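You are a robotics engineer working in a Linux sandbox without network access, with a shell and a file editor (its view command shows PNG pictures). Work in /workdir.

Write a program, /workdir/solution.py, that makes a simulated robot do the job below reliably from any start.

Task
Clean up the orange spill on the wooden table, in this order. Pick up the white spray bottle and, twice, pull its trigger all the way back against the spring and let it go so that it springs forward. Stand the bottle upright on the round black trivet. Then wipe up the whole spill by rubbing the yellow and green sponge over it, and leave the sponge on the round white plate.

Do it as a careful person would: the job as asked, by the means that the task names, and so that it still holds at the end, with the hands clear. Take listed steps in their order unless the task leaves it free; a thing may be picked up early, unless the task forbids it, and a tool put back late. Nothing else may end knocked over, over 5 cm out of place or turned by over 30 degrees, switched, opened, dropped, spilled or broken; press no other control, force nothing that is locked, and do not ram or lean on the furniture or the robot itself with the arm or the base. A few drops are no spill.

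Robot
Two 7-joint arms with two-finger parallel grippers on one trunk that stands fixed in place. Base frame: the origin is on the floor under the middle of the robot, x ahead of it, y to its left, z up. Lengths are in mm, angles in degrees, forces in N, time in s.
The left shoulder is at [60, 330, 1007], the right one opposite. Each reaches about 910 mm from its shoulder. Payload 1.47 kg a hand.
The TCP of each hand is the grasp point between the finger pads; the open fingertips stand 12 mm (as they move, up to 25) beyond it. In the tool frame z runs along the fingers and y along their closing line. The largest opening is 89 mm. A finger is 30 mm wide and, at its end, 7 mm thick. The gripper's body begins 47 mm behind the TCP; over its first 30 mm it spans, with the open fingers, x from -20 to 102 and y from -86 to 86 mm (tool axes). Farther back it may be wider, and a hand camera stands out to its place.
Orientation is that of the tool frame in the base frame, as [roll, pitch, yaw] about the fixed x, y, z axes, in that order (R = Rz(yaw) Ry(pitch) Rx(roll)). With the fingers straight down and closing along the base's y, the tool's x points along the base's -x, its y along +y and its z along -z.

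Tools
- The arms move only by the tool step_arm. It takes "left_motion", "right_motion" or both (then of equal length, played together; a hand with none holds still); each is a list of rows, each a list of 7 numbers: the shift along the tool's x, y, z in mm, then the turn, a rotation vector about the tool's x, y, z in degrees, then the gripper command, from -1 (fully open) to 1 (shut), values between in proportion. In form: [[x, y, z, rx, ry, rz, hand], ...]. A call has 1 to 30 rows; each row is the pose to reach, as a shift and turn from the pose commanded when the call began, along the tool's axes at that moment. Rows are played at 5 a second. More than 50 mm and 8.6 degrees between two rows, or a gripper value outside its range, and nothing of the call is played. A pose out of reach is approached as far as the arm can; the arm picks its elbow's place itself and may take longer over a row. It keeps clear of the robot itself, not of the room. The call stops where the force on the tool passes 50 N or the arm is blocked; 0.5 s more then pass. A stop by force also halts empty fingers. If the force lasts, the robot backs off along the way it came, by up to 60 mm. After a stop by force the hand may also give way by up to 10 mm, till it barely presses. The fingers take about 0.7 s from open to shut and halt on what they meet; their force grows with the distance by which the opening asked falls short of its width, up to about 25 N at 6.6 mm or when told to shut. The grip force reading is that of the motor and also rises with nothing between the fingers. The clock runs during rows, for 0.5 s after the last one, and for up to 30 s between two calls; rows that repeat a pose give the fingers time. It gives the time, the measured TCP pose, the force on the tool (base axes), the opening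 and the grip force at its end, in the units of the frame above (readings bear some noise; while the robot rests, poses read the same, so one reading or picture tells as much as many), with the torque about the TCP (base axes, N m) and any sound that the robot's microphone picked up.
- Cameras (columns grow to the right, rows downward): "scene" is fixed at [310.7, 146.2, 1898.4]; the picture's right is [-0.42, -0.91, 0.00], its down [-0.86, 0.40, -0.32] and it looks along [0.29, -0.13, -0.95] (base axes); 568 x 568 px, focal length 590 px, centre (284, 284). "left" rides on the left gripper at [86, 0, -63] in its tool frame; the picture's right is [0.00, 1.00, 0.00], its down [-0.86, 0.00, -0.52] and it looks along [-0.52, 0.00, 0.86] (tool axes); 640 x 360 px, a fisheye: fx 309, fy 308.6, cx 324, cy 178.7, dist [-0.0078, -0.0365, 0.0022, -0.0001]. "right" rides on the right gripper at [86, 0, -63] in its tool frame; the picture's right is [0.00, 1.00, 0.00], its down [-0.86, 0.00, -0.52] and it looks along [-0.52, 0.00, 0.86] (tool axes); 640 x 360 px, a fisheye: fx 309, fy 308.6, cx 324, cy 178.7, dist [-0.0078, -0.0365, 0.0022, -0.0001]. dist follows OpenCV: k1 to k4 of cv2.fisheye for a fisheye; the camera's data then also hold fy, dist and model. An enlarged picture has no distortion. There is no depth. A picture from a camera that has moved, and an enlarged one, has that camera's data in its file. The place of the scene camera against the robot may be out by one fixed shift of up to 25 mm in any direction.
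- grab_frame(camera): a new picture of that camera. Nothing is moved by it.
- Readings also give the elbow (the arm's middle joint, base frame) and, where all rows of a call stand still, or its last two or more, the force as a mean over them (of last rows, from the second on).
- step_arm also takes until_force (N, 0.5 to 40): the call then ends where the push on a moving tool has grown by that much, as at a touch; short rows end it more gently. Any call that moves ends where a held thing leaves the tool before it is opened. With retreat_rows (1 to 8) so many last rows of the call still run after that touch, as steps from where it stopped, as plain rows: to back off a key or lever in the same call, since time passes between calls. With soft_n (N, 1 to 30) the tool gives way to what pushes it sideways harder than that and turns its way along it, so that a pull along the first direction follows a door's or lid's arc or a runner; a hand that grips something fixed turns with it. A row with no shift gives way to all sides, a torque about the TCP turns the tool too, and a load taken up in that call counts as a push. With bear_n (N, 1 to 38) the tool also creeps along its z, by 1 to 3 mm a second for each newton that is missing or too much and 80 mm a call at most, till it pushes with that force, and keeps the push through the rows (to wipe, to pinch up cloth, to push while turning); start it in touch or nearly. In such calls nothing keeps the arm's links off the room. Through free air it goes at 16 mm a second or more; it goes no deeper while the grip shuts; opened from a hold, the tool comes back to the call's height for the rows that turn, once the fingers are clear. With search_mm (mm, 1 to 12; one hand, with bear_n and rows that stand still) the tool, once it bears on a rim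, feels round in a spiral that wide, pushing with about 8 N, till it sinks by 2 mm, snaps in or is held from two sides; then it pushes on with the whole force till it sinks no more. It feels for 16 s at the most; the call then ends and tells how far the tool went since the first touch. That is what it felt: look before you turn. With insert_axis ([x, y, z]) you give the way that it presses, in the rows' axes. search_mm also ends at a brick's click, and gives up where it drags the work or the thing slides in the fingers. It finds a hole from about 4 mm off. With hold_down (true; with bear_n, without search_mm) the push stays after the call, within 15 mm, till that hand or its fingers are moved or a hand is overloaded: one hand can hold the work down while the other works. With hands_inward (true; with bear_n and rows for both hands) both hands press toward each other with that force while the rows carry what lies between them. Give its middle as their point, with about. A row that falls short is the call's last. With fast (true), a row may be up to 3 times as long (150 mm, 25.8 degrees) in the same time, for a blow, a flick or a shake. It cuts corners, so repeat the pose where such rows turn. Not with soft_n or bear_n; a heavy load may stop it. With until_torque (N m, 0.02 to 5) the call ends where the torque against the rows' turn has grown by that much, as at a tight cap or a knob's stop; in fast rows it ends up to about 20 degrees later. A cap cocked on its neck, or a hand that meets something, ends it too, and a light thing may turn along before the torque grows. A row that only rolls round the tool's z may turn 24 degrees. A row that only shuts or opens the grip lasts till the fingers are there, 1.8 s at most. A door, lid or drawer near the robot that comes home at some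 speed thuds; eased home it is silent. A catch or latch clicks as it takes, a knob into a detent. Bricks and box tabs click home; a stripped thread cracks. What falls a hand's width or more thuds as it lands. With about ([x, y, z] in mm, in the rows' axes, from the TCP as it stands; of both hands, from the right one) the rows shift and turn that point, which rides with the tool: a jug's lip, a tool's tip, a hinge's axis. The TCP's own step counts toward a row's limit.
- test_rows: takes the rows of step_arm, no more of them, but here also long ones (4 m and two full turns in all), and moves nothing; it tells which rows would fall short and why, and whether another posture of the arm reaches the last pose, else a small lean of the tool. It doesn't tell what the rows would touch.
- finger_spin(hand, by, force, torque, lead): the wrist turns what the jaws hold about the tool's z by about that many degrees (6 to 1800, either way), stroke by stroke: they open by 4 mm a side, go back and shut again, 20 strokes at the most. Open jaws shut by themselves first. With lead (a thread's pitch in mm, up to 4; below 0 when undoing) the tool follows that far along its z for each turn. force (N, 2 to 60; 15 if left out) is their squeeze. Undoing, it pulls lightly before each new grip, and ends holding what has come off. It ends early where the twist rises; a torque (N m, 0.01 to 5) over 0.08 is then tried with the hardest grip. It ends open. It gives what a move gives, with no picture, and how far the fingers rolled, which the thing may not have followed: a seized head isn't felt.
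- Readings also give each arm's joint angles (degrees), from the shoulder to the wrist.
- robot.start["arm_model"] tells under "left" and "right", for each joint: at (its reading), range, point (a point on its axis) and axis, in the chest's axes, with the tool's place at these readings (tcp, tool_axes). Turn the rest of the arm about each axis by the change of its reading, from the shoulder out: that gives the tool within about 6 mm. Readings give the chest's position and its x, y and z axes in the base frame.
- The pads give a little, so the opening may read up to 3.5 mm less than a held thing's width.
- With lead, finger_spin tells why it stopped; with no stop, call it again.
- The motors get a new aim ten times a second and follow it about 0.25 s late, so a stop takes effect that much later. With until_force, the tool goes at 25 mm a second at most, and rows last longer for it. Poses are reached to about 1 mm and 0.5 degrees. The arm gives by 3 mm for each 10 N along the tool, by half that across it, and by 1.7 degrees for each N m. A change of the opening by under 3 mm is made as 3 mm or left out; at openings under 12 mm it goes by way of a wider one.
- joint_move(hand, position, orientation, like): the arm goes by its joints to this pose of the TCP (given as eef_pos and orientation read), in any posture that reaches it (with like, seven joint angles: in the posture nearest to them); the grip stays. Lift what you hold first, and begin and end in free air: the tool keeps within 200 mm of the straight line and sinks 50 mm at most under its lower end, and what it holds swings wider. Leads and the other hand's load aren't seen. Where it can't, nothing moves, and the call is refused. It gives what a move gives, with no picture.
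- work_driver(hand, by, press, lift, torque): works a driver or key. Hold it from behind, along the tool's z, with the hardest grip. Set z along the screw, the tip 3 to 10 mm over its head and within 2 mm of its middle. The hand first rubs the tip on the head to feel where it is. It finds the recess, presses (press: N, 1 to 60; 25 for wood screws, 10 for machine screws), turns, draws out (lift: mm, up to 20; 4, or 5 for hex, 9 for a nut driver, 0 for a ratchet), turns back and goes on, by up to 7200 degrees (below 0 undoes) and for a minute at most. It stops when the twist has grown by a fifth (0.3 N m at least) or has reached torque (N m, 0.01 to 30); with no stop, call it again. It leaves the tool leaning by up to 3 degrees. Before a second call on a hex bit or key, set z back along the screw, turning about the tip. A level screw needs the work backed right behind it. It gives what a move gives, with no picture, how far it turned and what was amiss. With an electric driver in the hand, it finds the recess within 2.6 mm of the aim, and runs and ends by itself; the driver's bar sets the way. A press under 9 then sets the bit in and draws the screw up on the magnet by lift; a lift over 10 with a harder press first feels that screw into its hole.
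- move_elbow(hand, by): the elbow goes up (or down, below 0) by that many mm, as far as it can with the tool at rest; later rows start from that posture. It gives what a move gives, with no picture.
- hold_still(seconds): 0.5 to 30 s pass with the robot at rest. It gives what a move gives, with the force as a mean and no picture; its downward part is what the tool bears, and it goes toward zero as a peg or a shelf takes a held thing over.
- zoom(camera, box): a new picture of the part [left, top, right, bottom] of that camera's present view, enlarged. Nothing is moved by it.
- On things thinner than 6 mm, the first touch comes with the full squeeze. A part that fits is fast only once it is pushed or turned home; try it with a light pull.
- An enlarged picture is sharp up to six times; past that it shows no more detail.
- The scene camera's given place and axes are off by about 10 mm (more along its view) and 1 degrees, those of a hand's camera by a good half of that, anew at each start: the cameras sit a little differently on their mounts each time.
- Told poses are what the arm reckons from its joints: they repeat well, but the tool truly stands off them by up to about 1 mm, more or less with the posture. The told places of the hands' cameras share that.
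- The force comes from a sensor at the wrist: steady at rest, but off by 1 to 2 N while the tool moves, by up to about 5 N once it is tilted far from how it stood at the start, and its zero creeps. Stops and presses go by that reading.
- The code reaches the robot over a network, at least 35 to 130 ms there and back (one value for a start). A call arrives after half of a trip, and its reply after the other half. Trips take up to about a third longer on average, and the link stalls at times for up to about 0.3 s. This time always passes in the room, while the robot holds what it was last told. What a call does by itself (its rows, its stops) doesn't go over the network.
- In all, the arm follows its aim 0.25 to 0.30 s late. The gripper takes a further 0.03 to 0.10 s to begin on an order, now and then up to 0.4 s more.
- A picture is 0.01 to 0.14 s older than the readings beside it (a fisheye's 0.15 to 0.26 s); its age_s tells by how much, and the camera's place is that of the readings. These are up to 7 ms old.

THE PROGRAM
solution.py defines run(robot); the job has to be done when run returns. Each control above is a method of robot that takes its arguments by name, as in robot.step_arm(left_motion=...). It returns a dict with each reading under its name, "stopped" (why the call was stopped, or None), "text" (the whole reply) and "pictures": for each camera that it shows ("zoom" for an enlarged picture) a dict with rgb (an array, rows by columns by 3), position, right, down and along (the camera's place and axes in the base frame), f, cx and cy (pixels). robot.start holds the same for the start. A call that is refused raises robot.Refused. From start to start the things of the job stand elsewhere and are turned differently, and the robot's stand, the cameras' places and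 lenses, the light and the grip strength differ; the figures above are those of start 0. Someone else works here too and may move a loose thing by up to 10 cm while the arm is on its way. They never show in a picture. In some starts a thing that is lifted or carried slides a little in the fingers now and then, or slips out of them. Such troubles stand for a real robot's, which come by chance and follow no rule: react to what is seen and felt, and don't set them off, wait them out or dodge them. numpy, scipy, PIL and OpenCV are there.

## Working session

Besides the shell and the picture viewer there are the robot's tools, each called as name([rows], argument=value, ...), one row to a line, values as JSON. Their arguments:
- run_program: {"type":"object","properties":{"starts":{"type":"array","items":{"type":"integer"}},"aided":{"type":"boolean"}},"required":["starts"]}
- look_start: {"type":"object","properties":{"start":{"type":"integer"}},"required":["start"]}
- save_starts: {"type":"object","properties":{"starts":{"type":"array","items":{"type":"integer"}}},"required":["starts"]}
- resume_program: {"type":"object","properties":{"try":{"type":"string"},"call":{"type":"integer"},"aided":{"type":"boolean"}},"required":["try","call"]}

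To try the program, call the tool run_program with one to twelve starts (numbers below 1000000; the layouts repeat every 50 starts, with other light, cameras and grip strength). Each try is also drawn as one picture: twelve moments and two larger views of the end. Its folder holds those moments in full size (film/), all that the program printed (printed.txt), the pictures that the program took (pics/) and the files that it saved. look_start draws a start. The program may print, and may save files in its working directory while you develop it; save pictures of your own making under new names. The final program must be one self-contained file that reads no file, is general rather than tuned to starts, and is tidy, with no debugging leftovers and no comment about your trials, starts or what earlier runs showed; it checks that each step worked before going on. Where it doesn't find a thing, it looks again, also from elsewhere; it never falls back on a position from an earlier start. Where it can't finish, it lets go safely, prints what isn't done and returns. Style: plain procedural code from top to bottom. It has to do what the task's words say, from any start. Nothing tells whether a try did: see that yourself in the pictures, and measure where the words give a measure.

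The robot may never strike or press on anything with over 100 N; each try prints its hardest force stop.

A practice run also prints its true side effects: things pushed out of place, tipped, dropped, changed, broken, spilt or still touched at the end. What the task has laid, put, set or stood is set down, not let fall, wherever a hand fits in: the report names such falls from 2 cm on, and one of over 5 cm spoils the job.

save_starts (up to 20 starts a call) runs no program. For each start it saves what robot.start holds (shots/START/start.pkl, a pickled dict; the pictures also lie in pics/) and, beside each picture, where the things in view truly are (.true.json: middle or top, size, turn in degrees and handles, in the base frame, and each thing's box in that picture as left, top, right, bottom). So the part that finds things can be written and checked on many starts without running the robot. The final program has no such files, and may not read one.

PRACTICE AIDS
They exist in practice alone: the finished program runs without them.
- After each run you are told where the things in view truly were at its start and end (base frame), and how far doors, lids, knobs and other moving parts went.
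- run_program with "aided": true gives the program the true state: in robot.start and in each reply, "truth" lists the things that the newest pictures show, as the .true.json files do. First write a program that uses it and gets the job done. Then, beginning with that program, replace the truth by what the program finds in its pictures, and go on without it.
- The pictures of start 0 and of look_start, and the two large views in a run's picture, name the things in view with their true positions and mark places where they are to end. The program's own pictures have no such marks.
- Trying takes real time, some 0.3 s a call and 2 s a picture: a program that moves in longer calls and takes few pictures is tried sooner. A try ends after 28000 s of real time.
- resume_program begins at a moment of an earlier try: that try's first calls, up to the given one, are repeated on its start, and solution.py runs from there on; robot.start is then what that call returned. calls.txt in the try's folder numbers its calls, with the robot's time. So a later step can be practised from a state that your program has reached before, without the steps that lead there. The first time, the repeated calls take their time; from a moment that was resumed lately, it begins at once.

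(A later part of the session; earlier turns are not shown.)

```bash
cd /workdir && wc -l dev/core.py && sed -n 1,420p dev/core.py
```

```text
938 dev/core.py
"""Work the spray bottle's trigger twice, stand it on the trivet, wipe up the spill and leave the sponge on the plate.

The right hand holds the bottle by its head while the left one pinches the trigger against the collar;
the left hand then does the wiping. A hand's pose is [x, y, z, heading, dip]: the fingers point along
the heading, dip degrees below level, and close along a level line.
"""
import itertools

import cv2
import numpy as np
from scipy.ndimage import maximum_filter
from scipy.optimize import least_squares, minimize
from scipy.signal import fftconvolve
from scipy.spatial.transform import Rotation

UP = np.array([0.0, 0.0, 1.0])
HANDS = ("left", "right")
SHOULDER = {"left": np.array([60.0, 330, 1007]), "right": np.array([60.0, -330, 1007])}
OPEN, SHUT = -1.0, 1.0

# Poses of the left hand from which the table is surveyed; the right hand mirrors them.
SURVEY = [(380, 220, 1250, -170, 90), (450, 250, 1230, -110, 55), (560, 300, 1250, -65, 25), (440, 260, 1250, -35, 28)]
HOME = SURVEY[-1]
HOME_JOINTS = [5, -50, -5, 137, 43, 46, -55]
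WORK_AREA = (300, 960, -700, 620)
CELL = 2.0

TRIVET_RADIUS, TRIVET_HEIGHT = 90, 18
PLATE_RADIUS, PLATE_HEIGHT, PLATE_FLOOR = 100, 20, 6
SPONGE_LENGTH, SPONGE_WIDTH, SPONGE_HEIGHT = 90, 60, 32
SPONGE_SQUEEZE = 1 - 2 * 44 / 89
CARRY_HEIGHT = 40

# Places on the bottle: x toward the nozzle, z up the neck from the foot.
HEAD = np.array([0, 0, 240.0])
GRIP_POINT = np.array([0, 0, 260.0])
PINCH_POINT = np.array([9.5, 0, 205])
TRIGGER_PIVOT = np.array([35.5, 0, 248])
TEAL_MARKS = np.array([[0, 0, 216.0], [51, 0, 259], [43, 0, 220]])
TEAL, WHITE = 0, 1

# Ways in which a fit may move the bottle: (0 to 2 shift, 3 to 5 turn, in its own axes; first step).
ON_FOOT = [(0, 6), (1, 6), (5, 8)]
FLAT = [(0, 5), (2, 5), (4, 4)]
FREELY = [(0, 5), (1, 5), (2, 6), (3, 4), (4, 4), (5, 6)]

rig = {}


# ---------------------------------------------------------------- geometry and cameras

def turn(axis, degrees):
    return Rotation.from_rotvec(np.asarray(axis, float) * degrees, degrees=True).as_matrix()


def wrap(angle):
    return (angle + 180) % 360 - 180


def bearing(vector):
    return np.degrees(np.arctan2(vector[1], vector[0]))


def apart(one, other):
    return np.linalg.norm((one - other)[:2])


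def tool_axes(pose):
    return turn(UP, pose[3]) @ turn([0, 1, 0], pose[4]) @ np.array([[0, 0, 1], [0, -1, 0], [1, 0, 0]])


def backed(pose, distance):
    """The pose drawn back along the fingers."""
    return np.r_[pose[:3] - distance * tool_axes(pose)[:, 2], pose[3:]]


def raised(pose, height):
    return pose + np.array([0, 0, height, 0, 0])


def in_reach(hand, pose):
    """Whether the arm spans the way from its shoulder to the wrist, which lies 247 mm back and 76 mm aside."""
    span = backed(pose, 247)[:3] - SHOULDER[hand]
    along = span @ tool_axes(pose)[:, 2]
    return np.hypot(along, np.sqrt(span @ span - along ** 2) - 76) < 625


def mounted(picture, error):
    """The picture with its camera's mounting error (a shift and a turn, in the camera's axes) taken out."""
    axes = np.array([picture["right"], picture["down"], picture["along"]])
    return dict(picture, eye=picture["position"] + error[:3] @ axes, axes=turn(error[3:], 1) @ axes)


def project(view, points):
    """Fisheye pixel (column, row) of each point."""
    x, y, z = np.moveaxis((points - view["eye"]) @ view["axes"].T, -1, 0)
    radius = np.hypot(x, y) + 1e-9
    angle = np.minimum(np.arctan2(radius, z), 1.3)
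    scale = angle * np.polyval([*view["dist"][::-1], 1], angle ** 2) / radius
    return np.stack([view["cx"] - 0.5 + view["f"] * scale * x, view["cy"] - 0.5 + view["fy"] * scale * y], -1)


def grid(area, step, height):
    x, y = np.meshgrid(np.arange(area[0], area[1], step), np.arange(area[2], area[3], step), indexing="ij")
    return np.stack([x, y, np.full(x.shape, height)], -1).astype(float)


def around(point, radius):
    return point[0] - radius, point[0] + radius, point[1] - radius, point[1] + radius


def sample(view, image, points):
    """What an image of this view shows at each point of a grid; 0 outside the picture."""
    return cv2.remap(image, project(view, points).astype(np.float32), None, cv2.INTER_LINEAR)


def blur(image, sigma):
    return cv2.GaussianBlur(image.astype(np.float32), (0, 0), sigma)


def plan_view(view, points):
    return sample(view, blur(view["rgb"], 0.7), points)


def in_sight(view, solids=()):
    """1 for each pixel that shows the room past the hand's own fingers and these convex solids, else 0."""
    mask = np.uint8(view["rgb"].max(-1) > 12)
    for solid in [*view["fingers"], *solids]:
        cv2.fillConvexPoly(mask, cv2.convexHull(np.round(project(view, solid)).astype(np.int32)), 0)
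    return mask


def colour_gains(view):
    """Factors for red, green and blue that take the camera's colour cast out: its black fingers come out grey."""
    fingers = view["rgb"][(in_sight(view) == 0) & (view["rgb"].max(-1) > 12)]
    tint = fingers[fingers.max(-1) < np.median(fingers.max(-1)) + 5].mean(0)
    return np.clip(tint[1] / tint, 0.85, 1.15)


def blend(views, points, cue, solids=()):
    """A cue of the plan views, averaged with more weight on near ones, and how well each point is seen (0 to 1)."""
    total = weights = 0
    for view in views:
        shown = cv2.erode(sample(view, in_sight(view, solids), points), np.ones((5, 5)))
        weight = shown / np.sum(((points - view["eye"]) / 400) ** 2, -1)
        total, weights = total + weight * cue(plan_view(view, points)), weights + weight
    return total / (weights + 0.1), weights / (weights + 0.1)


def grain_matches(one, other, reach):
    """Pairs of cells at which the same patch of wood grain shows in two plan views."""
    half, far, pairs = 20, 20 + reach, []
    shown = cv2.blur((one[1] & other[1]).astype(np.float32), (2 * half, 2 * half)) > 0.99
    for i, j in itertools.product(range(far, shown.shape[0] - far, 24), range(far, shown.shape[1] - far, 30)):
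        if not shown[i, j]:
            continue
        fit = cv2.matchTemplate(other[0][i - far:i + far + 1, j - far:j + far + 1],
                                one[0][i - half:i + half + 1, j - half:j + half + 1], cv2.TM_CCOEFF_NORMED)
        u, v = np.unravel_index(fit.argmax(), fit.shape)
        if fit[u, v] > 0.5 and 0 < u < 2 * reach and 0 < v < 2 * reach:
            before, after = fit[[u - 1, u], [v, v - 1]], fit[[u + 1, u], [v, v + 1]]
            fine = (after - before) / (4 * fit[u, v] - 2 * after - 2 * before + 1e-9)
            pairs.append([[i, j], [i + u - reach, j + v - reach] + fine])
    return np.array(pairs).reshape(-1, 2, 2)


def calibrate(pictures):
    """Find the cameras' mounting errors and the table's height, so that the wood grain agrees in all views."""
    def views_for(x):
        return [mounted(p, x[:6] if p["hand"] == "left" else x[6:12]) for p in pictures]

    def on_table(view, rays, height):
        rays = rays @ view["axes"]
        return (view["eye"] + rays * (height - view["eye"][2]) / rays[:, 2:])[:, :2]

    def misfit(x):
        views = views_for(x)
        gaps = [on_table(views[a], rays_a, x[12]) - on_table(views[b], rays_b, x[12]) for a, rays_a, b, rays_b in matches]
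        return np.r_[np.concatenate(gaps).ravel(), (x - start) / spread]

    x = start = np.r_[np.zeros(12), rig["table"]]
    spread = np.r_[np.tile([10, 10, 10, 1, 1, 1], 2), 50]
    for reach, tolerance in ((20, 5.0), (6, 1.5), (3, 1.0)):
        views, cells, grains, matches = views_for(x), grid(WORK_AREA, CELL, x[12]), [], []
        for view in views:
            plan = plan_view(view, cells)
            grain = plan[..., 0] - 0.6 * plan[..., 2]
            grain = blur(grain, 0.8) - blur(grain, 4)
            grains.append((grain / (np.sqrt(blur(grain ** 2, 5)) + 0.3), plan.sum(-1) > 60))
        for a, b in itertools.combinations(range(len(views)), 2):
            points = cells[0, 0] + CELL * grain_matches(grains[a], grains[b], reach) @ np.eye(2, 3)
            matches.append((a, (points[:, 0] - views[a]["eye"]) @ views[a]["axes"].T,
                            b, (points[:, 1] - views[b]["eye"]) @ views[b]["axes"].T))
        result = least_squares(misfit, x, loss="cauchy", f_scale=tolerance, x_scale="jac")
        x = result.x
    if np.sum(np.abs(result.fun) < 1.5) < 600:
        return None
    rig["mount"], rig["table"] = {"left": x[:6], "right": x[6:12]}, x[12]
    return views_for(x)


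# ---------------------------------------------------------------- finding the bottle

def ring(z, half_x, half_y, power=1.0):
    angles = np.linspace(0, 2 * np.pi, 16, endpoint=False)
    circle = np.column_stack([np.cos(angles), np.sin(angles)])
    return np.column_stack([np.sign(circle) * abs(circle) ** power * [half_x, half_y], np.full(16, z)])


def slab(outline, half_y):
    return np.array([[x, y, z] for x, z in outline for y in (-half_y, half_y)], float)


# Convex parts: body, neck, collar, stem, head, tail, nozzle and the two halves of the trigger.
BOTTLE_PARTS = [
    (WHITE, np.r_[ring(2, 50, 26, 0.75), ring(50, 53, 29, 0.75), ring(100, 52, 28, 0.75),
                  ring(125, 43, 25, 0.8), ring(172, 16, 15)]),
    (WHITE, np.r_[ring(170, 15, 15), ring(206, 14, 14)]),
    (TEAL, np.r_[ring(206, 16.5, 16.5), ring(226, 16.5, 16.5)]),
    (TEAL, np.r_[ring(226, 11, 11), ring(237, 11, 11)]),
    (WHITE, slab([(-38, 237), (-35, 257), (-25, 269), (5, 269.5), (44.5, 268), (44.5, 247), (10, 237)], 12)),
    (WHITE, slab([(-40, 224), (-38, 240), (-18, 240), (-33, 224)], 12)),
    (TEAL, slab([(44.5, 252), (44.5, 266.5), (57, 266.5), (57, 252)], 7.5)),
    (TEAL, slab([(33, 243), (41, 245), (47, 218), (41, 218)], 6)),
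    (TEAL, slab([(47, 218), (41, 218), (38, 201), (43, 200)], 6)),
]


def colour_cues(view):
    """How surely each pixel is teal, and white, from -1 to 1; 0 where a black finger may hide them."""
    if "cues" not in view:
        rgb = blur(view["rgb"], 0.7)
        teal = np.clip((rgb[..., 1:].min(-1) - rgb[..., 0]) / (rgb.max(-1) + 10) / 0.12 - 2, -1, 1)
        light = rgb.min(-1) - 2 * np.maximum(rgb[..., 0] - rgb[..., 2], 0)
        usual = np.median(light[rgb.max(-1) > 40])
        white = np.clip((light / usual - 1.1) / 0.4, -1, 1)
        hidden = (rgb.max(-1) < 0.55 * usual) & (teal < 0) | (in_sight(view) == 0)
        view["cues"] = np.dstack([teal, np.maximum(white, teal)]) * ~hidden[..., None]
    return view["cues"]


def bottle_score(views, foot, axes, trigger=0.0):
    """How well a drawing of the bottle agrees with the views, and the share of its teal that they bear out."""
    parts = [corners for _, corners in BOTTLE_PARTS]
    parts[-2:] = [(corners - TRIGGER_PIVOT) @ turn([0, 1, 0], trigger).T + TRIGGER_PIVOT for corners in parts[-2:]]
    points, ends = foot + np.concatenate(parts) @ axes.T, np.cumsum([len(part) for part in parts])[:-1]
    score = found = drawn = 0.0
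    for view in views:
        pixels = project(view, points)
        low, high = np.clip([pixels.min(0) - 2, pixels.max(0) + 3], 0, view["rgb"].shape[1::-1]).astype(int)
        if np.any(high <= low):
            continue
        cues = colour_cues(view)[low[1]:high[1], low[0]:high[0]]
        canvas = np.zeros(cues.shape, np.uint8)
        outlines = np.split(np.round((pixels - low) * 16).astype(np.int32), ends)
        eye = (view["eye"] - foot) @ axes
        for k in np.argsort([-np.linalg.norm(np.clip(eye, part.min(0), part.max(0)) - eye) for part in parts]):
            colour = (255, 0) if BOTTLE_PARTS[k][0] == TEAL else (0, 255)
            cv2.fillConvexPoly(canvas, cv2.convexHull(outlines[k]), colour, cv2.LINE_AA, 4)
        score += np.dot(cv2.sumElems(canvas * cues)[:2], [1, 0.1]) / 255
        found += np.sum(canvas[..., TEAL] * (cues[..., TEAL] > 0)) / 255
        drawn += np.sum(canvas[..., TEAL] * (cues[..., TEAL] != 0)) / 255
    return score, found / (drawn + 20)


def fit_bottle(views, foot, axes, moves, trigger=0.0):
    """Shift and turn the drawing of the bottle, in the given ways, till it agrees best with the views."""
    def placed(x):
        change = np.zeros(6)
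        change[[way for way, _ in moves]] = x * [step for _, step in moves]
        turned = axes @ turn(change[3:], 1)
        return foot + axes @ (HEAD + change[:3]) - turned @ HEAD, turned

    x = np.zeros(len(moves))
    for size in (1.0, -0.5):
        options = {"initial_simplex": x + size * np.eye(len(x) + 1, len(x), -1),
                   "xatol": 0.06, "fatol": np.inf, "maxfev": 40 * len(x)}
        x = minimize(lambda y: -bottle_score(views, *placed(y), trigger)[0], x, method="Nelder-Mead", options=options).x
    foot, axes = placed(x)
    score, match = bottle_score(views, foot, axes, trigger)
    return {"foot": foot, "axes": axes, "score": score, "match": match,
            "lean": np.degrees(np.arccos(np.clip(axes[2, 2], -1, 1)))}


def likely_bottles(views, height, attitude):
    """Poses of a bottle with its foot at this height that would put its teal parts where the views show teal."""
    step, yaws, votes = 6, np.arange(0, 360, 12), []
    for mark in TEAL_MARKS @ attitude.T:
        cells = grid(WORK_AREA, step, height + mark[2])
        teal = [sample(view, blur(np.maximum(colour_cues(view)[..., TEAL], 0), 1.5), cells) for view in views]
        votes.append(blur(sum(teal), 0.8))
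    total = np.array([sum(np.roll(vote, -np.round(mark[:2] / step).astype(int), (0, 1))
                          for vote, mark in zip(votes, TEAL_MARKS @ (turn(UP, yaw) @ attitude).T)) for yaw in yaws])
    peaks = np.argwhere((total == maximum_filter(total, (1, 5, 5))) & (total > 0.25 * total.max()))
    peaks = sorted(peaks.tolist(), key=lambda peak: -total[tuple(peak)])[:80]
    poses = [(np.r_[cells[i, j, :2], height], turn(UP, yaws[k]) @ attitude) for k, i, j in peaks]
    return sorted(poses, key=lambda pose: -bottle_score(views, *pose)[0])


def find_bottle(views, last=None):
    """The bottle where it rests: upright on the table or on the trivet, or else on one of its sides."""
    def merit(fit):
        return fit["score"] * fit["match"] if fit["score"] > 0 else fit["score"]

    levels = rig["table"] + np.array([0, TRIVET_HEIGHT])
    poses = [pose for level in levels for pose in likely_bottles(views, level, np.eye(3))[:2]]
    poses += [pose for side in (90, -90) for pose in likely_bottles(views, levels[0] + 28, turn([1, 0, 0], side))[:1]]
    poses += [(last["foot"], last["axes"])] if last else []
    fits = [fit_bottle(views, foot, axes, ON_FOOT if axes[2, 2] > 0.5 else FLAT) for foot, axes in poses]
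    if not fits:
        return None
    best = max(fits, key=merit)
    free = fit_bottle(views, best["foot"], best["axes"], FREELY)
    if best["lean"] < 45:
        head, upright = free["foot"] + free["axes"] @ HEAD, turn(UP, bearing(free["axes"][:, 0]))
        fits += [fit_bottle(views, np.r_[head[:2], level], upright, ON_FOOT) for level in levels]
    else:
        fits.append(free)
    best = max(fits, key=merit)
    return best if best["match"] > 0.5 else None


# ---------------------------------------------------------------- finding the flat things

def offsets(radius):
    """Place of each cell of a square kernel from its middle, as x + iy."""
    steps = np.arange(-int(radius / CELL), int(radius / CELL) + 1) * CELL
    return steps[:, None] + 1j * steps[None, :]


def average(plan, kernel):
    """Mean of the plan under the kernel, for each place of the kernel."""
    return fftconvolve(plan, np.conj(kernel[::-1, ::-1]), "same") / np.abs(kernel).sum()


def edge_directions(plan):
    """Direction of the edges in a plan view, as complex numbers of twice its angle."""
    down, across = np.gradient(np.log(blur(plan.mean(-1), 0.6) + 10))
    slope = down + 1j * across
    return slope ** 2 / (abs(slope) ** 2 + 0.03 ** 2)


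def roundness(edges, seen, inner, outer):
    """For each middle, how well the edges between two radii follow a circle, over the sectors in sight."""
    z = offsets(outer)
    sectors = np.floor(np.angle(z) / (np.pi / 6)) % 12
    fits = shares = 0
    for k in range(12):
        band = 1.0 * (abs(z) > inner) * (abs(z) < outer) * (sectors == k)
        share = np.maximum(average(seen, band), 0)
        fit = np.maximum(average(edges, band * np.exp(2j * np.angle(z))).real, 0)
        fits, shares = fits + np.sqrt(fit * share), shares + share
    return (fits / (shares + 1.5)) ** 2


def best_cell(cells, score, least, last=None):
    """The cell with the highest score, if that is enough; a thing seen before can't be far from its last place."""
    if last is not None:
        score = score * (np.linalg.norm((cells - last)[..., :2], axis=-1) < 150)
    best = np.unravel_index(score.argmax(), score.shape)
    return cells[best] if score[best] > least else None


def find_trivet(views, foot, axes, last=None):
    """Middle of the trivet's top, seen past the bottle: a round rim with parallel bars inside."""
    cells = grid(WORK_AREA, CELL, rig["table"] + TRIVET_HEIGHT - 2)
    bottle = [foot + corners * [1.1, 1.2, 1] @ axes.T for _, corners in BOTTLE_PARTS]
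    edges, seen = blend(views, cells, edge_directions, bottle)
    inside = 1.0 * (abs(offsets(TRIVET_RADIUS)) < TRIVET_RADIUS - 15)
    bars = abs(average(edges, inside)) / (average(seen, inside) + 0.1)
    rim = roundness(edges, seen, TRIVET_RADIUS - 11, TRIVET_RADIUS + 2)
    middle = best_cell(cells, rim * np.minimum(bars / 0.25, 1), 0.27, last)
    return None if middle is None else middle + 2 * UP


def find_plate(views, last=None):
    """Middle of the plate's floor: a round rim, white inside."""
    cells = grid(WORK_AREA, CELL, rig["table"] + PLATE_HEIGHT)
    white = np.max([sample(view, colour_cues(view)[..., WHITE], cells) > 0.85 for view in views], 0)
    white = average(1.0 * white, 1.0 * (abs(offsets(PLATE_RADIUS)) < PLATE_RADIUS - 10))
    rim = roundness(*blend(views, cells, edge_directions), PLATE_RADIUS - 4, PLATE_RADIUS + 2)
    middle = best_cell(cells, rim * np.minimum(white / 0.4, 1), 0.42, last)
    return None if middle is None else middle - (PLATE_HEIGHT - PLATE_FLOOR) * UP


def greenness(rgb):
    return np.clip((rgb[..., 1] - rgb[..., ::2].max(-1)) / (rgb[..., 1] + 10) / 0.08 - 1.8, -1, 1)


def find_sponge(views, base=0):
    """Middle of the sponge's green top and the heading of its long side, if it lies this far over the table."""
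    cells, z = grid(WORK_AREA, CELL, rig["table"] + base + SPONGE_HEIGHT), offsets(60)
    green, _ = blend(views, cells, greenness)
    middle = np.unravel_index(average(green, 1.0 * (abs(z) < 35)).argmax(), green.shape)
    near = tuple(slice(max(k - 60, 0), k + 60) for k in middle)
    scores = {}
    for heading in range(0, 180, 3):
        along = z * np.exp(-1j * np.radians(heading))
        depth = np.minimum(SPONGE_LENGTH / 2 - abs(along.real), SPONGE_WIDTH / 2 - abs(along.imag))
        scores[heading] = average(green[near], np.clip(depth / CELL + 0.5, 0, 1))
    heading = max(scores, key=lambda k: scores[k].max())
    top = best_cell(cells[near], scores[heading], 0.35)
    return None if top is None else {"top": top, "heading": heading}


def orangeness(plan):
    red, green, blue = np.moveaxis(plan, -1, 0)
    return (red - blue) / (red + 10) * (green < 0.78 * red) * (red > 50)


def find_spill(views):
    """The points of the table that the spill covers, and how orange it is."""
    cells = grid(WORK_AREA, CELL, rig["table"])
    orange = np.sort([blur(orangeness(plan_view(view, cells)), 0.7) for view in views], 0)[-min(3, len(views))]
    core = cv2.erode(orange, np.uint8(abs(offsets(16)) <= 16))
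    seed = np.unravel_index(core.argmax(), core.shape)
    level = float(orange[seed])
    if core[seed] < 0.38:
        return None
    _, labels = cv2.connectedComponents(cv2.morphologyEx(np.uint8(orange > 0.78 * level), cv2.MORPH_OPEN, np.ones((5, 5))))
```

```bash
cd /workdir && sed -n 420,940p dev/core.py
```

```text
    _, labels = cv2.connectedComponents(cv2.morphologyEx(np.uint8(orange > 0.78 * level), cv2.MORPH_OPEN, np.ones((5, 5))))
    points = cells[labels == labels[seed]]
    return {"points": points, "level": level} if labels[seed] and np.ptp(points, axis=0).max() < 200 else None


def spill_left(views, spill):
    """Points of the spill's patch that any of the views still shows orange, and the share of the patch in sight."""
    cells = grid(around(spill["points"].mean(0), 120), 1.0, rig["table"])
    patch = np.zeros(cells.shape[:2], np.uint8)
    corners = np.round(spill["points"] - cells[0, 0])[:, 1::-1].astype(np.int32)
    cv2.fillConvexPoly(patch, cv2.convexHull(corners), 1)
    plans = [plan_view(view, cells) for view in views]
    orange = np.max([orangeness(plan) for plan in plans], 0) > 0.82 * spill["level"]
    wood = np.max([(plan.max(-1) > 50) & (greenness(plan) < 0) for plan in plans], 0)
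    return cells[orange & (cv2.dilate(patch, np.ones((17, 17))) > 0)], wood[patch > 0].mean()


# ---------------------------------------------------------------- moving and looking

def tool(hand):
    """Measured place and axes of a hand's tool."""
    reading = rig["reading"]
    return (np.array(reading[hand + "_eef_pos"], float),
            Rotation.from_euler("xyz", reading[hand + "_orientation"], degrees=True).as_matrix())


def pose_of(hand):
    place, axes = tool(hand)
    return np.r_[place, bearing([-axes[1, 1], axes[0, 1]]), bearing([axes[2, 0], -axes[2, 2]])]


def gap(hand):
    return rig["reading"][hand + "_finger_gap"]


def play(robot, paths, **options):
    """Take the hands through their lists of poses; tells why the arms stopped early, or None."""
    for first in range(0, max(map(len, paths.values())), 28):
        for hand, path in paths.items():
            place, axes = tool(hand)
            options[hand + "_motion"] = [
                np.r_[(pose[:3] - place) @ axes, Rotation.from_matrix(axes.T @ tool_axes(pose)).as_rotvec(degrees=True),
                      rig["grip"][hand]].tolist() for pose in path[first:first + 28]]
        rig["reading"] = robot.step_arm(**options)
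        if rig["reading"]["stopped"]:
            return rig["reading"]["stopped"]
    return None


def way_to(hand, goal):
    way = goal - pose_of(hand)
    return np.r_[way[:3], wrap(way[3:])]


def glide(robot, goals, step, **options):
    """Move the hands straight to their goals, by this many mm a row at most."""
    ways = {hand: way_to(hand, goal) for hand, goal in goals.items()}
    rows = max(max(np.linalg.norm(way[:3]) / step, np.linalg.norm(way[3:]) / min(step / 3, 7)) for way in ways.values())
    shares = np.linspace(0, 1, int(rows) + 2)[1:, None]
    return play(robot, {hand: pose_of(hand) + shares * way for hand, way in ways.items()}, **options)


def go(robot, step=30, **goals):
    """Move the hands to their goals; false if a push or a slip ended the move."""
    goals = {hand: np.array(goal, float) for hand, goal in goals.items()}
    for tolerance in (2.5, 4, 8):
        if glide(robot, goals, step):
            return False
        if all(np.linalg.norm(way_to(hand, goal)) < tolerance for hand, goal in goals.items()):
            return True
    raise RuntimeError("an arm can't reach its goal")


def set_grip(robot, hand, grip):
    rig["grip"][hand] = grip
    rig["reading"] = robot.step_arm(**{hand + "_motion": [[0, 0, 0, 0, 0, 0, grip]] * 3})


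def mirrored(hand, pose):
    return np.array(pose, float) * ([1, 1, 1, 1, 1] if hand == "left" else [1, -1, 1, -1, 1])


def take_home_posture(robot, hand):
    home = mirrored(hand, HOME)
    angles = Rotation.from_matrix(tool_axes(home)).as_euler("xyz", degrees=True)
    try:
        rig["reading"] = robot.joint_move(hand=hand, position=home[:3].tolist(), orientation=angles.tolist(),
                                          like=HOME_JOINTS)
    except robot.Refused:
        go(robot, **{hand: home})


def go_home(robot, *hands):
    """Bring the hands to their resting poses, high over the table, and unwind an arm that has twisted."""
    go(robot, **{hand: mirrored(hand, HOME) for hand in hands})
    for hand in hands:
        if np.abs(np.array(rig["reading"][hand + "_joint angles"]) - HOME_JOINTS).max() > 60:
            take_home_posture(robot, hand)


def finger_solids(hand):
    place, axes = tool(hand)
    side, tip = gap(hand) / 2, 25 - 13 * (gap(hand) / 89) ** 2
    outline = ((side - 1, tip), (side + 9, tip), (side - 1, -50), (side + 30, -50))
    return [place + np.array([[x, sign * y, z] for x in (-16, 16) for y, z in outline]) @ axes.T for sign in (-1, 1)]


def look(robot, *hands):
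    """A new view from each of these hands' cameras."""
    rig["reading"], views = robot.hold_still(seconds=0.5), []
    for hand in hands:
        picture = robot.grab_frame(camera=hand)["pictures"][hand]
        view = mounted(dict(picture, hand=hand, fingers=finger_solids(hand)), rig["mount"][hand])
        gains = rig["gains"].setdefault(hand, colour_gains(view))
        views.append(dict(view, rgb=np.uint8(np.clip(view["rgb"] * gains + 0.5, 0, 255))))
    return views


def survey(robot, *hands):
    """Views of the table from all sides, taken with these hands."""
    go_home(robot, *hands)
    views = []
    for pose in SURVEY:
        go(robot, **{hand: mirrored(hand, pose) for hand in hands})
        views += look(robot, *hands)
    return views


def seek(robot, name, finder, views, *known):
    """What the finder makes of these views, or else of new ones that the free hands take from elsewhere."""
    thing = finder(views, *known)
    for _ in range(2):
        if thing is None:
            thing = finder(survey(robot, *[hand for hand in HANDS if not rig["held"][hand]]), *known)
    if thing is None:
        raise RuntimeError(f"the {name} isn't to be seen")
    return thing


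def lower(robot, hand, depth, force):
    """Lower the hand till what it holds touches down; false if it meets nothing or loses it."""
    stopped = glide(robot, {hand: raised(pose_of(hand), -depth)}, 3, until_force=force)
    return bool(stopped) and "left the tool" not in stopped


def release(robot, hand):
    set_grip(robot, hand, OPEN)
    go(robot, 20, **{hand: backed(pose_of(hand), 110)})
    rig["held"][hand] = None


# ---------------------------------------------------------------- the bottle

def bottle_grip(bottle):
    """Pose of the right hand with the bottle's head between its fingers, from behind or from the front."""
    point = bottle["foot"] + bottle["axes"] @ GRIP_POINT
    outward = bearing(point - SHOULDER["right"])
    off = (bearing(bottle["axes"][:, 0]) - outward + 90) % 180 - 90
    for askew in range(0, 45, 5):
        pose = np.r_[point, outward + off - np.sign(off) * min(askew, abs(off)), 45]
        if in_reach("right", pose) and in_reach("right", backed(pose, 100)):
            return pose
    raise RuntimeError("the bottle is out of reach")


def held_bottle():
    """Foot and axes of the bottle in the right hand."""
    place, axes = tool("right")
    return place + axes @ rig["held"]["right"][0], axes @ rig["held"]["right"][1]


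def note_hold(bottle):
    place, axes = tool("right")
    rig["held"]["right"] = (bottle["foot"] - place) @ axes, axes.T @ bottle["axes"]


def carrying_pose(foot, heading):
    """Pose of the right hand that has the bottle upright with its foot here."""
    offset, axes = rig["held"]["right"]
    pose = np.r_[0, 0, 0, heading, bearing([axes[0, 2], -axes[2, 2]])]
    return np.r_[foot - tool_axes(pose) @ offset, pose[3:]]


def bears_bottle():
    return 15 < gap("right") < 36 and rig["reading"]["right_force"][2] < rig["unladen"] - 4


def check_hold(views, trigger=0.0):
    """Measure how the bottle sits in the right hand; false if it is gone or has slid to the fingers' ends."""
    foot, axes = held_bottle()
    start = max((foot + axes @ [x, 0, z] for x in (0, -10, 10, -20, 20) for z in (0, -10, -20, -30, -40)),
                key=lambda place: bottle_score(views, place, axes, trigger)[0])
    bottle = fit_bottle(views, start, axes, FLAT, trigger)
    if bottle["match"] < 0.4 or not 15 < gap("right") < 36:
        return False
    note_hold(bottle)
    slide = (tool("right")[0] - bottle["foot"]) @ bottle["axes"] - GRIP_POINT
    return slide[2] < 16 and abs(slide[0]) < 22 and bottle["lean"] < 15


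def pick_up_bottle(robot, bottle):
    """Close in on the head, looking on the way, grip it and lift; false if it has been moved or didn't come along."""
    for distance in (100, 50):
        go(robot, right=backed(bottle_grip(bottle), distance))
        seen = find_bottle(look(robot, *HANDS), bottle)
        if seen is None or apart(seen["foot"], bottle["foot"]) > 12 or seen["axes"][:, 0] @ bottle["axes"][:, 0] < 0.97:
            go(robot, right=backed(pose_of("right"), 110 - distance))
            return False
        bottle = seen
    grip = bottle_grip(bottle)
    go(robot, 15, right=grip)
    if bottle_score(look(robot, *HANDS), bottle["foot"], bottle["axes"])[1] < 0.3:
        release(robot, "right")
        return False
    rig["unladen"] = rig["reading"]["right_force"][2]
    set_grip(robot, "right", SHUT)
    place, axes = tool("right")
    side = axes[:, 1] * np.sign(axes[:, 1] @ bottle["axes"][:, 1])
    nozzle = np.cross(side, bottle["axes"][:, 2])
    nozzle /= np.linalg.norm(nozzle)
    aligned = np.column_stack([nozzle, side, np.cross(nozzle, side)])
    note_hold({"foot": place - aligned @ GRIP_POINT, "axes": aligned})
    if 20 < gap("right") < 29:
        foot = np.r_[bottle["foot"][:2], rig["table"] + CARRY_HEIGHT]
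        if go(robot, 10, right=carrying_pose(foot, grip[3])) and bears_bottle():
            return True
    put_bottle_back(robot)
    return False


def put_bottle_back(robot):
    """Stand the bottle where it hangs, if the hand still has it, but not on the trivet's rim; draw the hand away."""
    rig["reading"] = robot.hold_still(seconds=0.5)
    if bears_bottle():
        foot = held_bottle()[0]
        if 30 < apart(foot, rig["trivet"]) < TRIVET_RADIUS + 40:
            foot = np.r_[rig["trivet"][:2], rig["table"] + CARRY_HEIGHT]
            go(robot, 10, right=raised(pose_of("right"), foot[2] - held_bottle()[0][2]))
        go(robot, 10, right=carrying_pose(foot, pose_of("right")[3]))
        lower(robot, "right", foot[2] - rig["table"] + 10, 4)
    release(robot, "right")


def pinch_pose():
    """Pose of the left hand with one finger before the trigger and the other behind the collar."""
    foot, axes = held_bottle()
    return np.r_[foot + axes @ PINCH_POINT, pose_of("right")[3] - 90, 0]


def trigger_angle(views):
    return max(range(-4, 26, 2), key=lambda angle: bottle_score(views, *held_bottle(), angle)[0])


def pull_trigger(robot, done):
    """Turn the bottle's side to the left hand and pinch the trigger till two pulls are done; false if the hold fails."""
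    foot = np.r_[held_bottle()[0][:2], rig["table"] + CARRY_HEIGHT]
    for _ in range(20):
        heading = bearing(foot - SHOULDER["left"]) - 35
        if (apart(foot, SHOULDER["left"]) > 520 and in_reach("left", np.r_[foot + PINCH_POINT, heading, 0])
                and in_reach("right", carrying_pose(foot, heading + 90))):
            break
        foot[:2] += 0.1 * ([600, -80] - foot[:2])
    if not (go(robot, 15, right=carrying_pose(foot, heading + 90)) and bears_bottle()):
        return False
    firm = True
    for _ in range(3):
        for distance, height in ((130, 20), (60, 0), (0, 0)):
            if firm:
                firm = go(robot, 30 if height else 15, left=raised(backed(pinch_pose(), distance), height))
                firm = check_hold(look(robot, "left")) and firm
        while firm and done["pulls"] < 2 and np.linalg.norm((pinch_pose() - pose_of("left"))[:3]) < 8:
            set_grip(robot, "left", SHUT)
            views = look(robot, "left")
            pulled = check_hold(views, 20) and 46 < gap("left") < 57 and trigger_angle(views) > 10
            set_grip(robot, "left", OPEN)
            views = look(robot, "left")
            firm = check_hold(views)
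            if not pulled or (firm and trigger_angle(views) > 8):
                break
            done["pulls"] += 1
        go(robot, 15, left=backed(pose_of("left"), max(130 - apart(pose_of("left"), pinch_pose()), 0)))
        if done["pulls"] == 2 or not firm:
            break
    go_home(robot, "left")
    return firm and done["pulls"] == 2


def watching_pose(point):
    """Pose from which the left camera sees the bottle's side and the table under it."""
    heading = bearing(point - SHOULDER["left"]) - 20
    return backed(np.r_[point[:2], 1230, heading, 0], min(430, apart(point, SHOULDER["left"]) - 380)) + [0, 0, 0, 0, 12]


def track_trivet(robot, views, foot, axes):
    """Keep the trivet's place up to date; a small difference is only that of a poorer view."""
    seen = seek(robot, "trivet", find_trivet, views, foot, axes, rig["trivet"])
    if rig["trivet"] is None or apart(seen, rig["trivet"]) > 18:
        rig["trivet"] = seen


def stand_on_trivet(robot):
    """Carry the bottle to the trivet, looking before and over it, and set it down; false if the hold fails."""
    height = rig["table"] + CARRY_HEIGHT
    for short in (150, 0, 0, 0, 0):
        foot, trivet = held_bottle()[0], rig["trivet"]
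        goal = np.r_[trivet[:2] + (foot - trivet)[:2] * min(short / (apart(foot, trivet) + 1), 1), height]
        heading = bearing(goal - SHOULDER["right"]) + 10
        if foot[2] < height - 4 and not go(robot, 10, right=raised(pose_of("right"), height - foot[2])):
            return False
        if not (go(robot, 15, right=carrying_pose(goal, heading)) and bears_bottle()):
            return False
        go(robot, left=watching_pose(trivet))
        views = look(robot, *HANDS)
        if not (check_hold(views[:1]) and bears_bottle()):
            return False
        track_trivet(robot, views, *held_bottle())
        if apart(goal, rig["trivet"]) < 18:
            break
    else:
        raise RuntimeError("the bottle can't be brought over the trivet")
    go(robot, 10, right=carrying_pose(np.r_[rig["trivet"][:2], held_bottle()[0][2]], heading))
    if not lower(robot, "right", held_bottle()[0][2] - rig["trivet"][2] + 10, 4):
        return False
    release(robot, "right")
    return True


def spray(robot, views, done):
    """Work the trigger twice and leave the bottle standing on the trivet, as far as that is still to do."""
    bottle, stood, done["bottle"] = None, done["bottle"], False
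    for _ in range(10):
        bottle = seek(robot, "bottle", find_bottle, views, bottle)
        if bottle["lean"] > 20:
            views = survey(robot, *HANDS)
            bottle = seek(robot, "bottle", find_bottle, views, bottle)
        if bottle["lean"] > 20:
            raise RuntimeError("the bottle has fallen over")
        track_trivet(robot, views, bottle["foot"], bottle["axes"])
        if stood and apart(bottle["foot"], rig["trivet"]) < 35:
            done["bottle"] = True
            go_home(robot, *HANDS)
            return bottle
        go_home(robot, "left")
        if pick_up_bottle(robot, bottle):
            stood = (done["pulls"] == 2 or pull_trigger(robot, done)) and stand_on_trivet(robot)
            if not stood:
                put_bottle_back(robot)
        views = look(robot, *HANDS)
    raise RuntimeError("the bottle keeps getting away")


# ---------------------------------------------------------------- the sponge

def sponge_grip(sponge, bottle):
    """Pose of the left hand across the sponge's narrow width, clear of the bottle."""
    outward = bearing(sponge["top"] - SHOULDER["left"])
    off = (sponge["heading"] - outward + 100) % 180 - 100
    for askew, dip, way in itertools.product((0, 10, 20), (70, 60), (off, off - 180 * np.sign(off))):
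        pose = np.r_[sponge["top"] + UP, outward + way - np.sign(way) * askew, dip]
        clear = min(apart(backed(pose, back)[:3], bottle["foot"]) for back in (0, 140, 280)) > 125
        if abs(way) < 115 and clear and in_reach("left", pose) and in_reach("left", backed(pose, 110)):
            return pose
    raise RuntimeError("the sponge is out of reach")


def holds_sponge(views):
    """Whether the left camera shows the sponge between the fingers, and they press on it."""
    place, axes = tool("left")
    patch = place + grid((-12, 13, -12, 13), 3, 6) @ axes.T
    return greenness(plan_view(views[0], patch)).mean() > 0 and rig["reading"]["left_finger_force"] > 3


def carry_sponge(robot, point, heading):
    """Lift the sponge clear of the plate's rim and take it over a point; false if it is lost."""
    here = pose_of("left")
    here[2] = rig["table"] + SPONGE_HEIGHT + CARRY_HEIGHT + 2
    return go(robot, 15, left=here) and go(robot, 15, left=np.r_[point[:2], here[2], heading, here[4]])


def pick_up_sponge(robot, sponge, bottle, plate):
    """Close in on the sponge, looking on the way, and grip it; false if it has been moved or isn't in the fingers."""
    for distance in (110, 50):
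        go(robot, left=backed(sponge_grip(sponge, bottle), distance))
        seen = find_sponge(look(robot, "left"), PLATE_FLOOR * (apart(sponge["top"], plate) < PLATE_RADIUS))
        if seen is None or apart(seen["top"], sponge["top"]) > 15 or abs(wrap(2 * (seen["heading"] - sponge["heading"]))) > 30:
            go(robot, left=backed(pose_of("left"), 200 - distance))
            return False
        sponge = seen
    glide(robot, {"left": sponge_grip(sponge, bottle)}, 10, until_force=6)
    set_grip(robot, "left", SPONGE_SQUEEZE)
    rig["held"]["left"] = True
    if holds_sponge(look(robot, "left")):
        return True
    release(robot, "left")
    return False


def rubbing_path(points, heading):
    """Lanes along and then across the sponge that take it beyond the points on every side."""
    axes = turn(UP, heading)[:2, :2]
    low, high = (points[:, :2] @ axes).min(0), (points[:, :2] @ axes).max(0)
    half = np.maximum((high - low - [SPONGE_LENGTH, SPONGE_WIDTH]) / 2 + 18, 15)
    lanes = [np.linspace(-1, 1, int(2 * size / 20) + 2) for size in half]
    corners = [(end * (-1) ** k, lane) for k, lane in enumerate(lanes[1]) for end in (-1, 1)]
    corners += [(lane * -corners[-1][0], end * (-1) ** k) for k, lane in enumerate(lanes[0]) for end in (1, -1)]
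    corners = ((low + high) / 2 + np.array(corners + [(0, 0)]) * half) @ axes.T
    legs = [np.linspace(a, b, int(np.linalg.norm(b - a) / 12) + 2)[1:] for a, b in zip(corners, corners[1:])]
    return np.concatenate([corners[:1], *legs])


def rub(robot, spill, done):
    """Rub till the views show none of the spill; false if the sponge is lost."""
    middle, points = spill["points"].mean(0), spill["points"]
    heading = bearing(middle - SHOULDER["left"])
    for _ in range(5):
        path = rubbing_path(points, heading)
        if not (carry_sponge(robot, path[0], heading) and lower(robot, "left", CARRY_HEIGHT + 10, 3)):
            return False
        for first in range(0, len(path), 28):
            touching = pose_of("left")
            if play(robot, {"left": [np.r_[point, touching[2:]] for point in path[first:first + 28]]}, bear_n=5):
                return False
        if not carry_sponge(robot, middle + turn(UP, heading) @ [-35, 115, 0], heading):
            return False
        views = look(robot, *HANDS)
        if not holds_sponge(views):
            return False
        remains, shown = spill_left(views, spill)
        if len(remains) < 6 and shown > 0.97:
            done["spill"] = True
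            return True
        points = remains if len(remains) >= 6 else spill["points"]
    raise RuntimeError("some of the spill won't come off")


def lay_on_plate(robot, plate):
    """Carry the sponge over the plate and set it down; false if it is lost."""
    for _ in range(4):
        if not carry_sponge(robot, plate, bearing(plate - SHOULDER["left"])):
            return False
        views = look(robot, *HANDS)
        if not holds_sponge(views):
            return False
        plate = seek(robot, "plate", find_plate, views, plate)
        if apart(pose_of("left")[:3], plate) < 15:
            break
    else:
        raise RuntimeError("the sponge can't be brought over the plate")
    if not lower(robot, "left", CARRY_HEIGHT + 5, 2):
        return False
    release(robot, "left")
    return True


def put_sponge_back(robot):
    """Lay the sponge where it hangs, if the hand still has it, and draw the hand away."""
    if holds_sponge(look(robot, "left")):
        lower(robot, "left", max(pose_of("left")[2] - rig["table"] - SPONGE_HEIGHT + 2, 1), 2)
    release(robot, "left")


def wipe(robot, spill, bottle, done):
    """Wipe up the spill and leave the sponge on the plate."""
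    laid = False
    for _ in range(10):
        views = look(robot, *HANDS)
        sponge = seek(robot, "sponge", find_sponge, views, PLATE_FLOOR * laid)
        plate = seek(robot, "plate", find_plate, views)
        go_home(robot, "left")
        if laid and apart(sponge["top"], plate) < 40:
            done["sponge"] = True
            return
        laid = False
        if pick_up_sponge(robot, sponge, bottle, plate):
            laid = (done["spill"] or rub(robot, spill, done)) and lay_on_plate(robot, plate)
            if not laid:
                put_sponge_back(robot)
    raise RuntimeError("the sponge keeps getting away")


# ---------------------------------------------------------------- the job

def let_go(robot):
    """Set down whatever the hands hold and raise them."""
    try:
        if rig["held"]["left"]:
            put_sponge_back(robot)
        if apart(pose_of("left"), pose_of("right")) < 100:
            release(robot, "left")
        if rig["held"]["right"]:
            put_bottle_back(robot)
        go_home(robot, *HANDS)
    except (RuntimeError, robot.Refused) as trouble:
        print("The hands can't be cleared:", trouble)


def run(robot):
    rig.update(reading=robot.start, table=860.0, mount={hand: np.zeros(6) for hand in HANDS},
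               grip={hand: OPEN for hand in HANDS}, held={hand: None for hand in HANDS}, gains={}, trivet=None)
    done = {"pulls": 0, "bottle": False, "spill": False, "sponge": False}
    try:
        go(robot, **{hand: raised(pose_of(hand), HOME[2] - pose_of(hand)[2]) for hand in HANDS})
        for hand in HANDS:
            take_home_posture(robot, hand)
        views = seek(robot, "table", calibrate, survey(robot, *HANDS))
        spill = seek(robot, "spill", find_spill, views)
        bottle = spray(robot, views, done)
        wipe(robot, spill, bottle, done)
        go(robot, left=watching_pose(rig["trivet"]))
        views = look(robot, *HANDS)
        if bottle_score(views[:1], bottle["foot"], bottle["axes"])[1] < 0.35:
            spray(robot, views, done)
        go_home(robot, *HANDS)
        print("Done: two pulls, bottle on the trivet, spill wiped up, sponge on the plate.")
    except (RuntimeError, robot.Refused) as trouble:
        let_go(robot)
        steps = {"pull the trigger twice": done["pulls"] == 2, "stand the bottle on the trivet": done["bottle"],
                 "wipe up the spill": done["spill"], "leave the sponge on the plate": done["sponge"]}
        print(f"Stopped because {trouble}. Not done: " + "; ".join(step for step, ok in steps.items() if not ok))
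```

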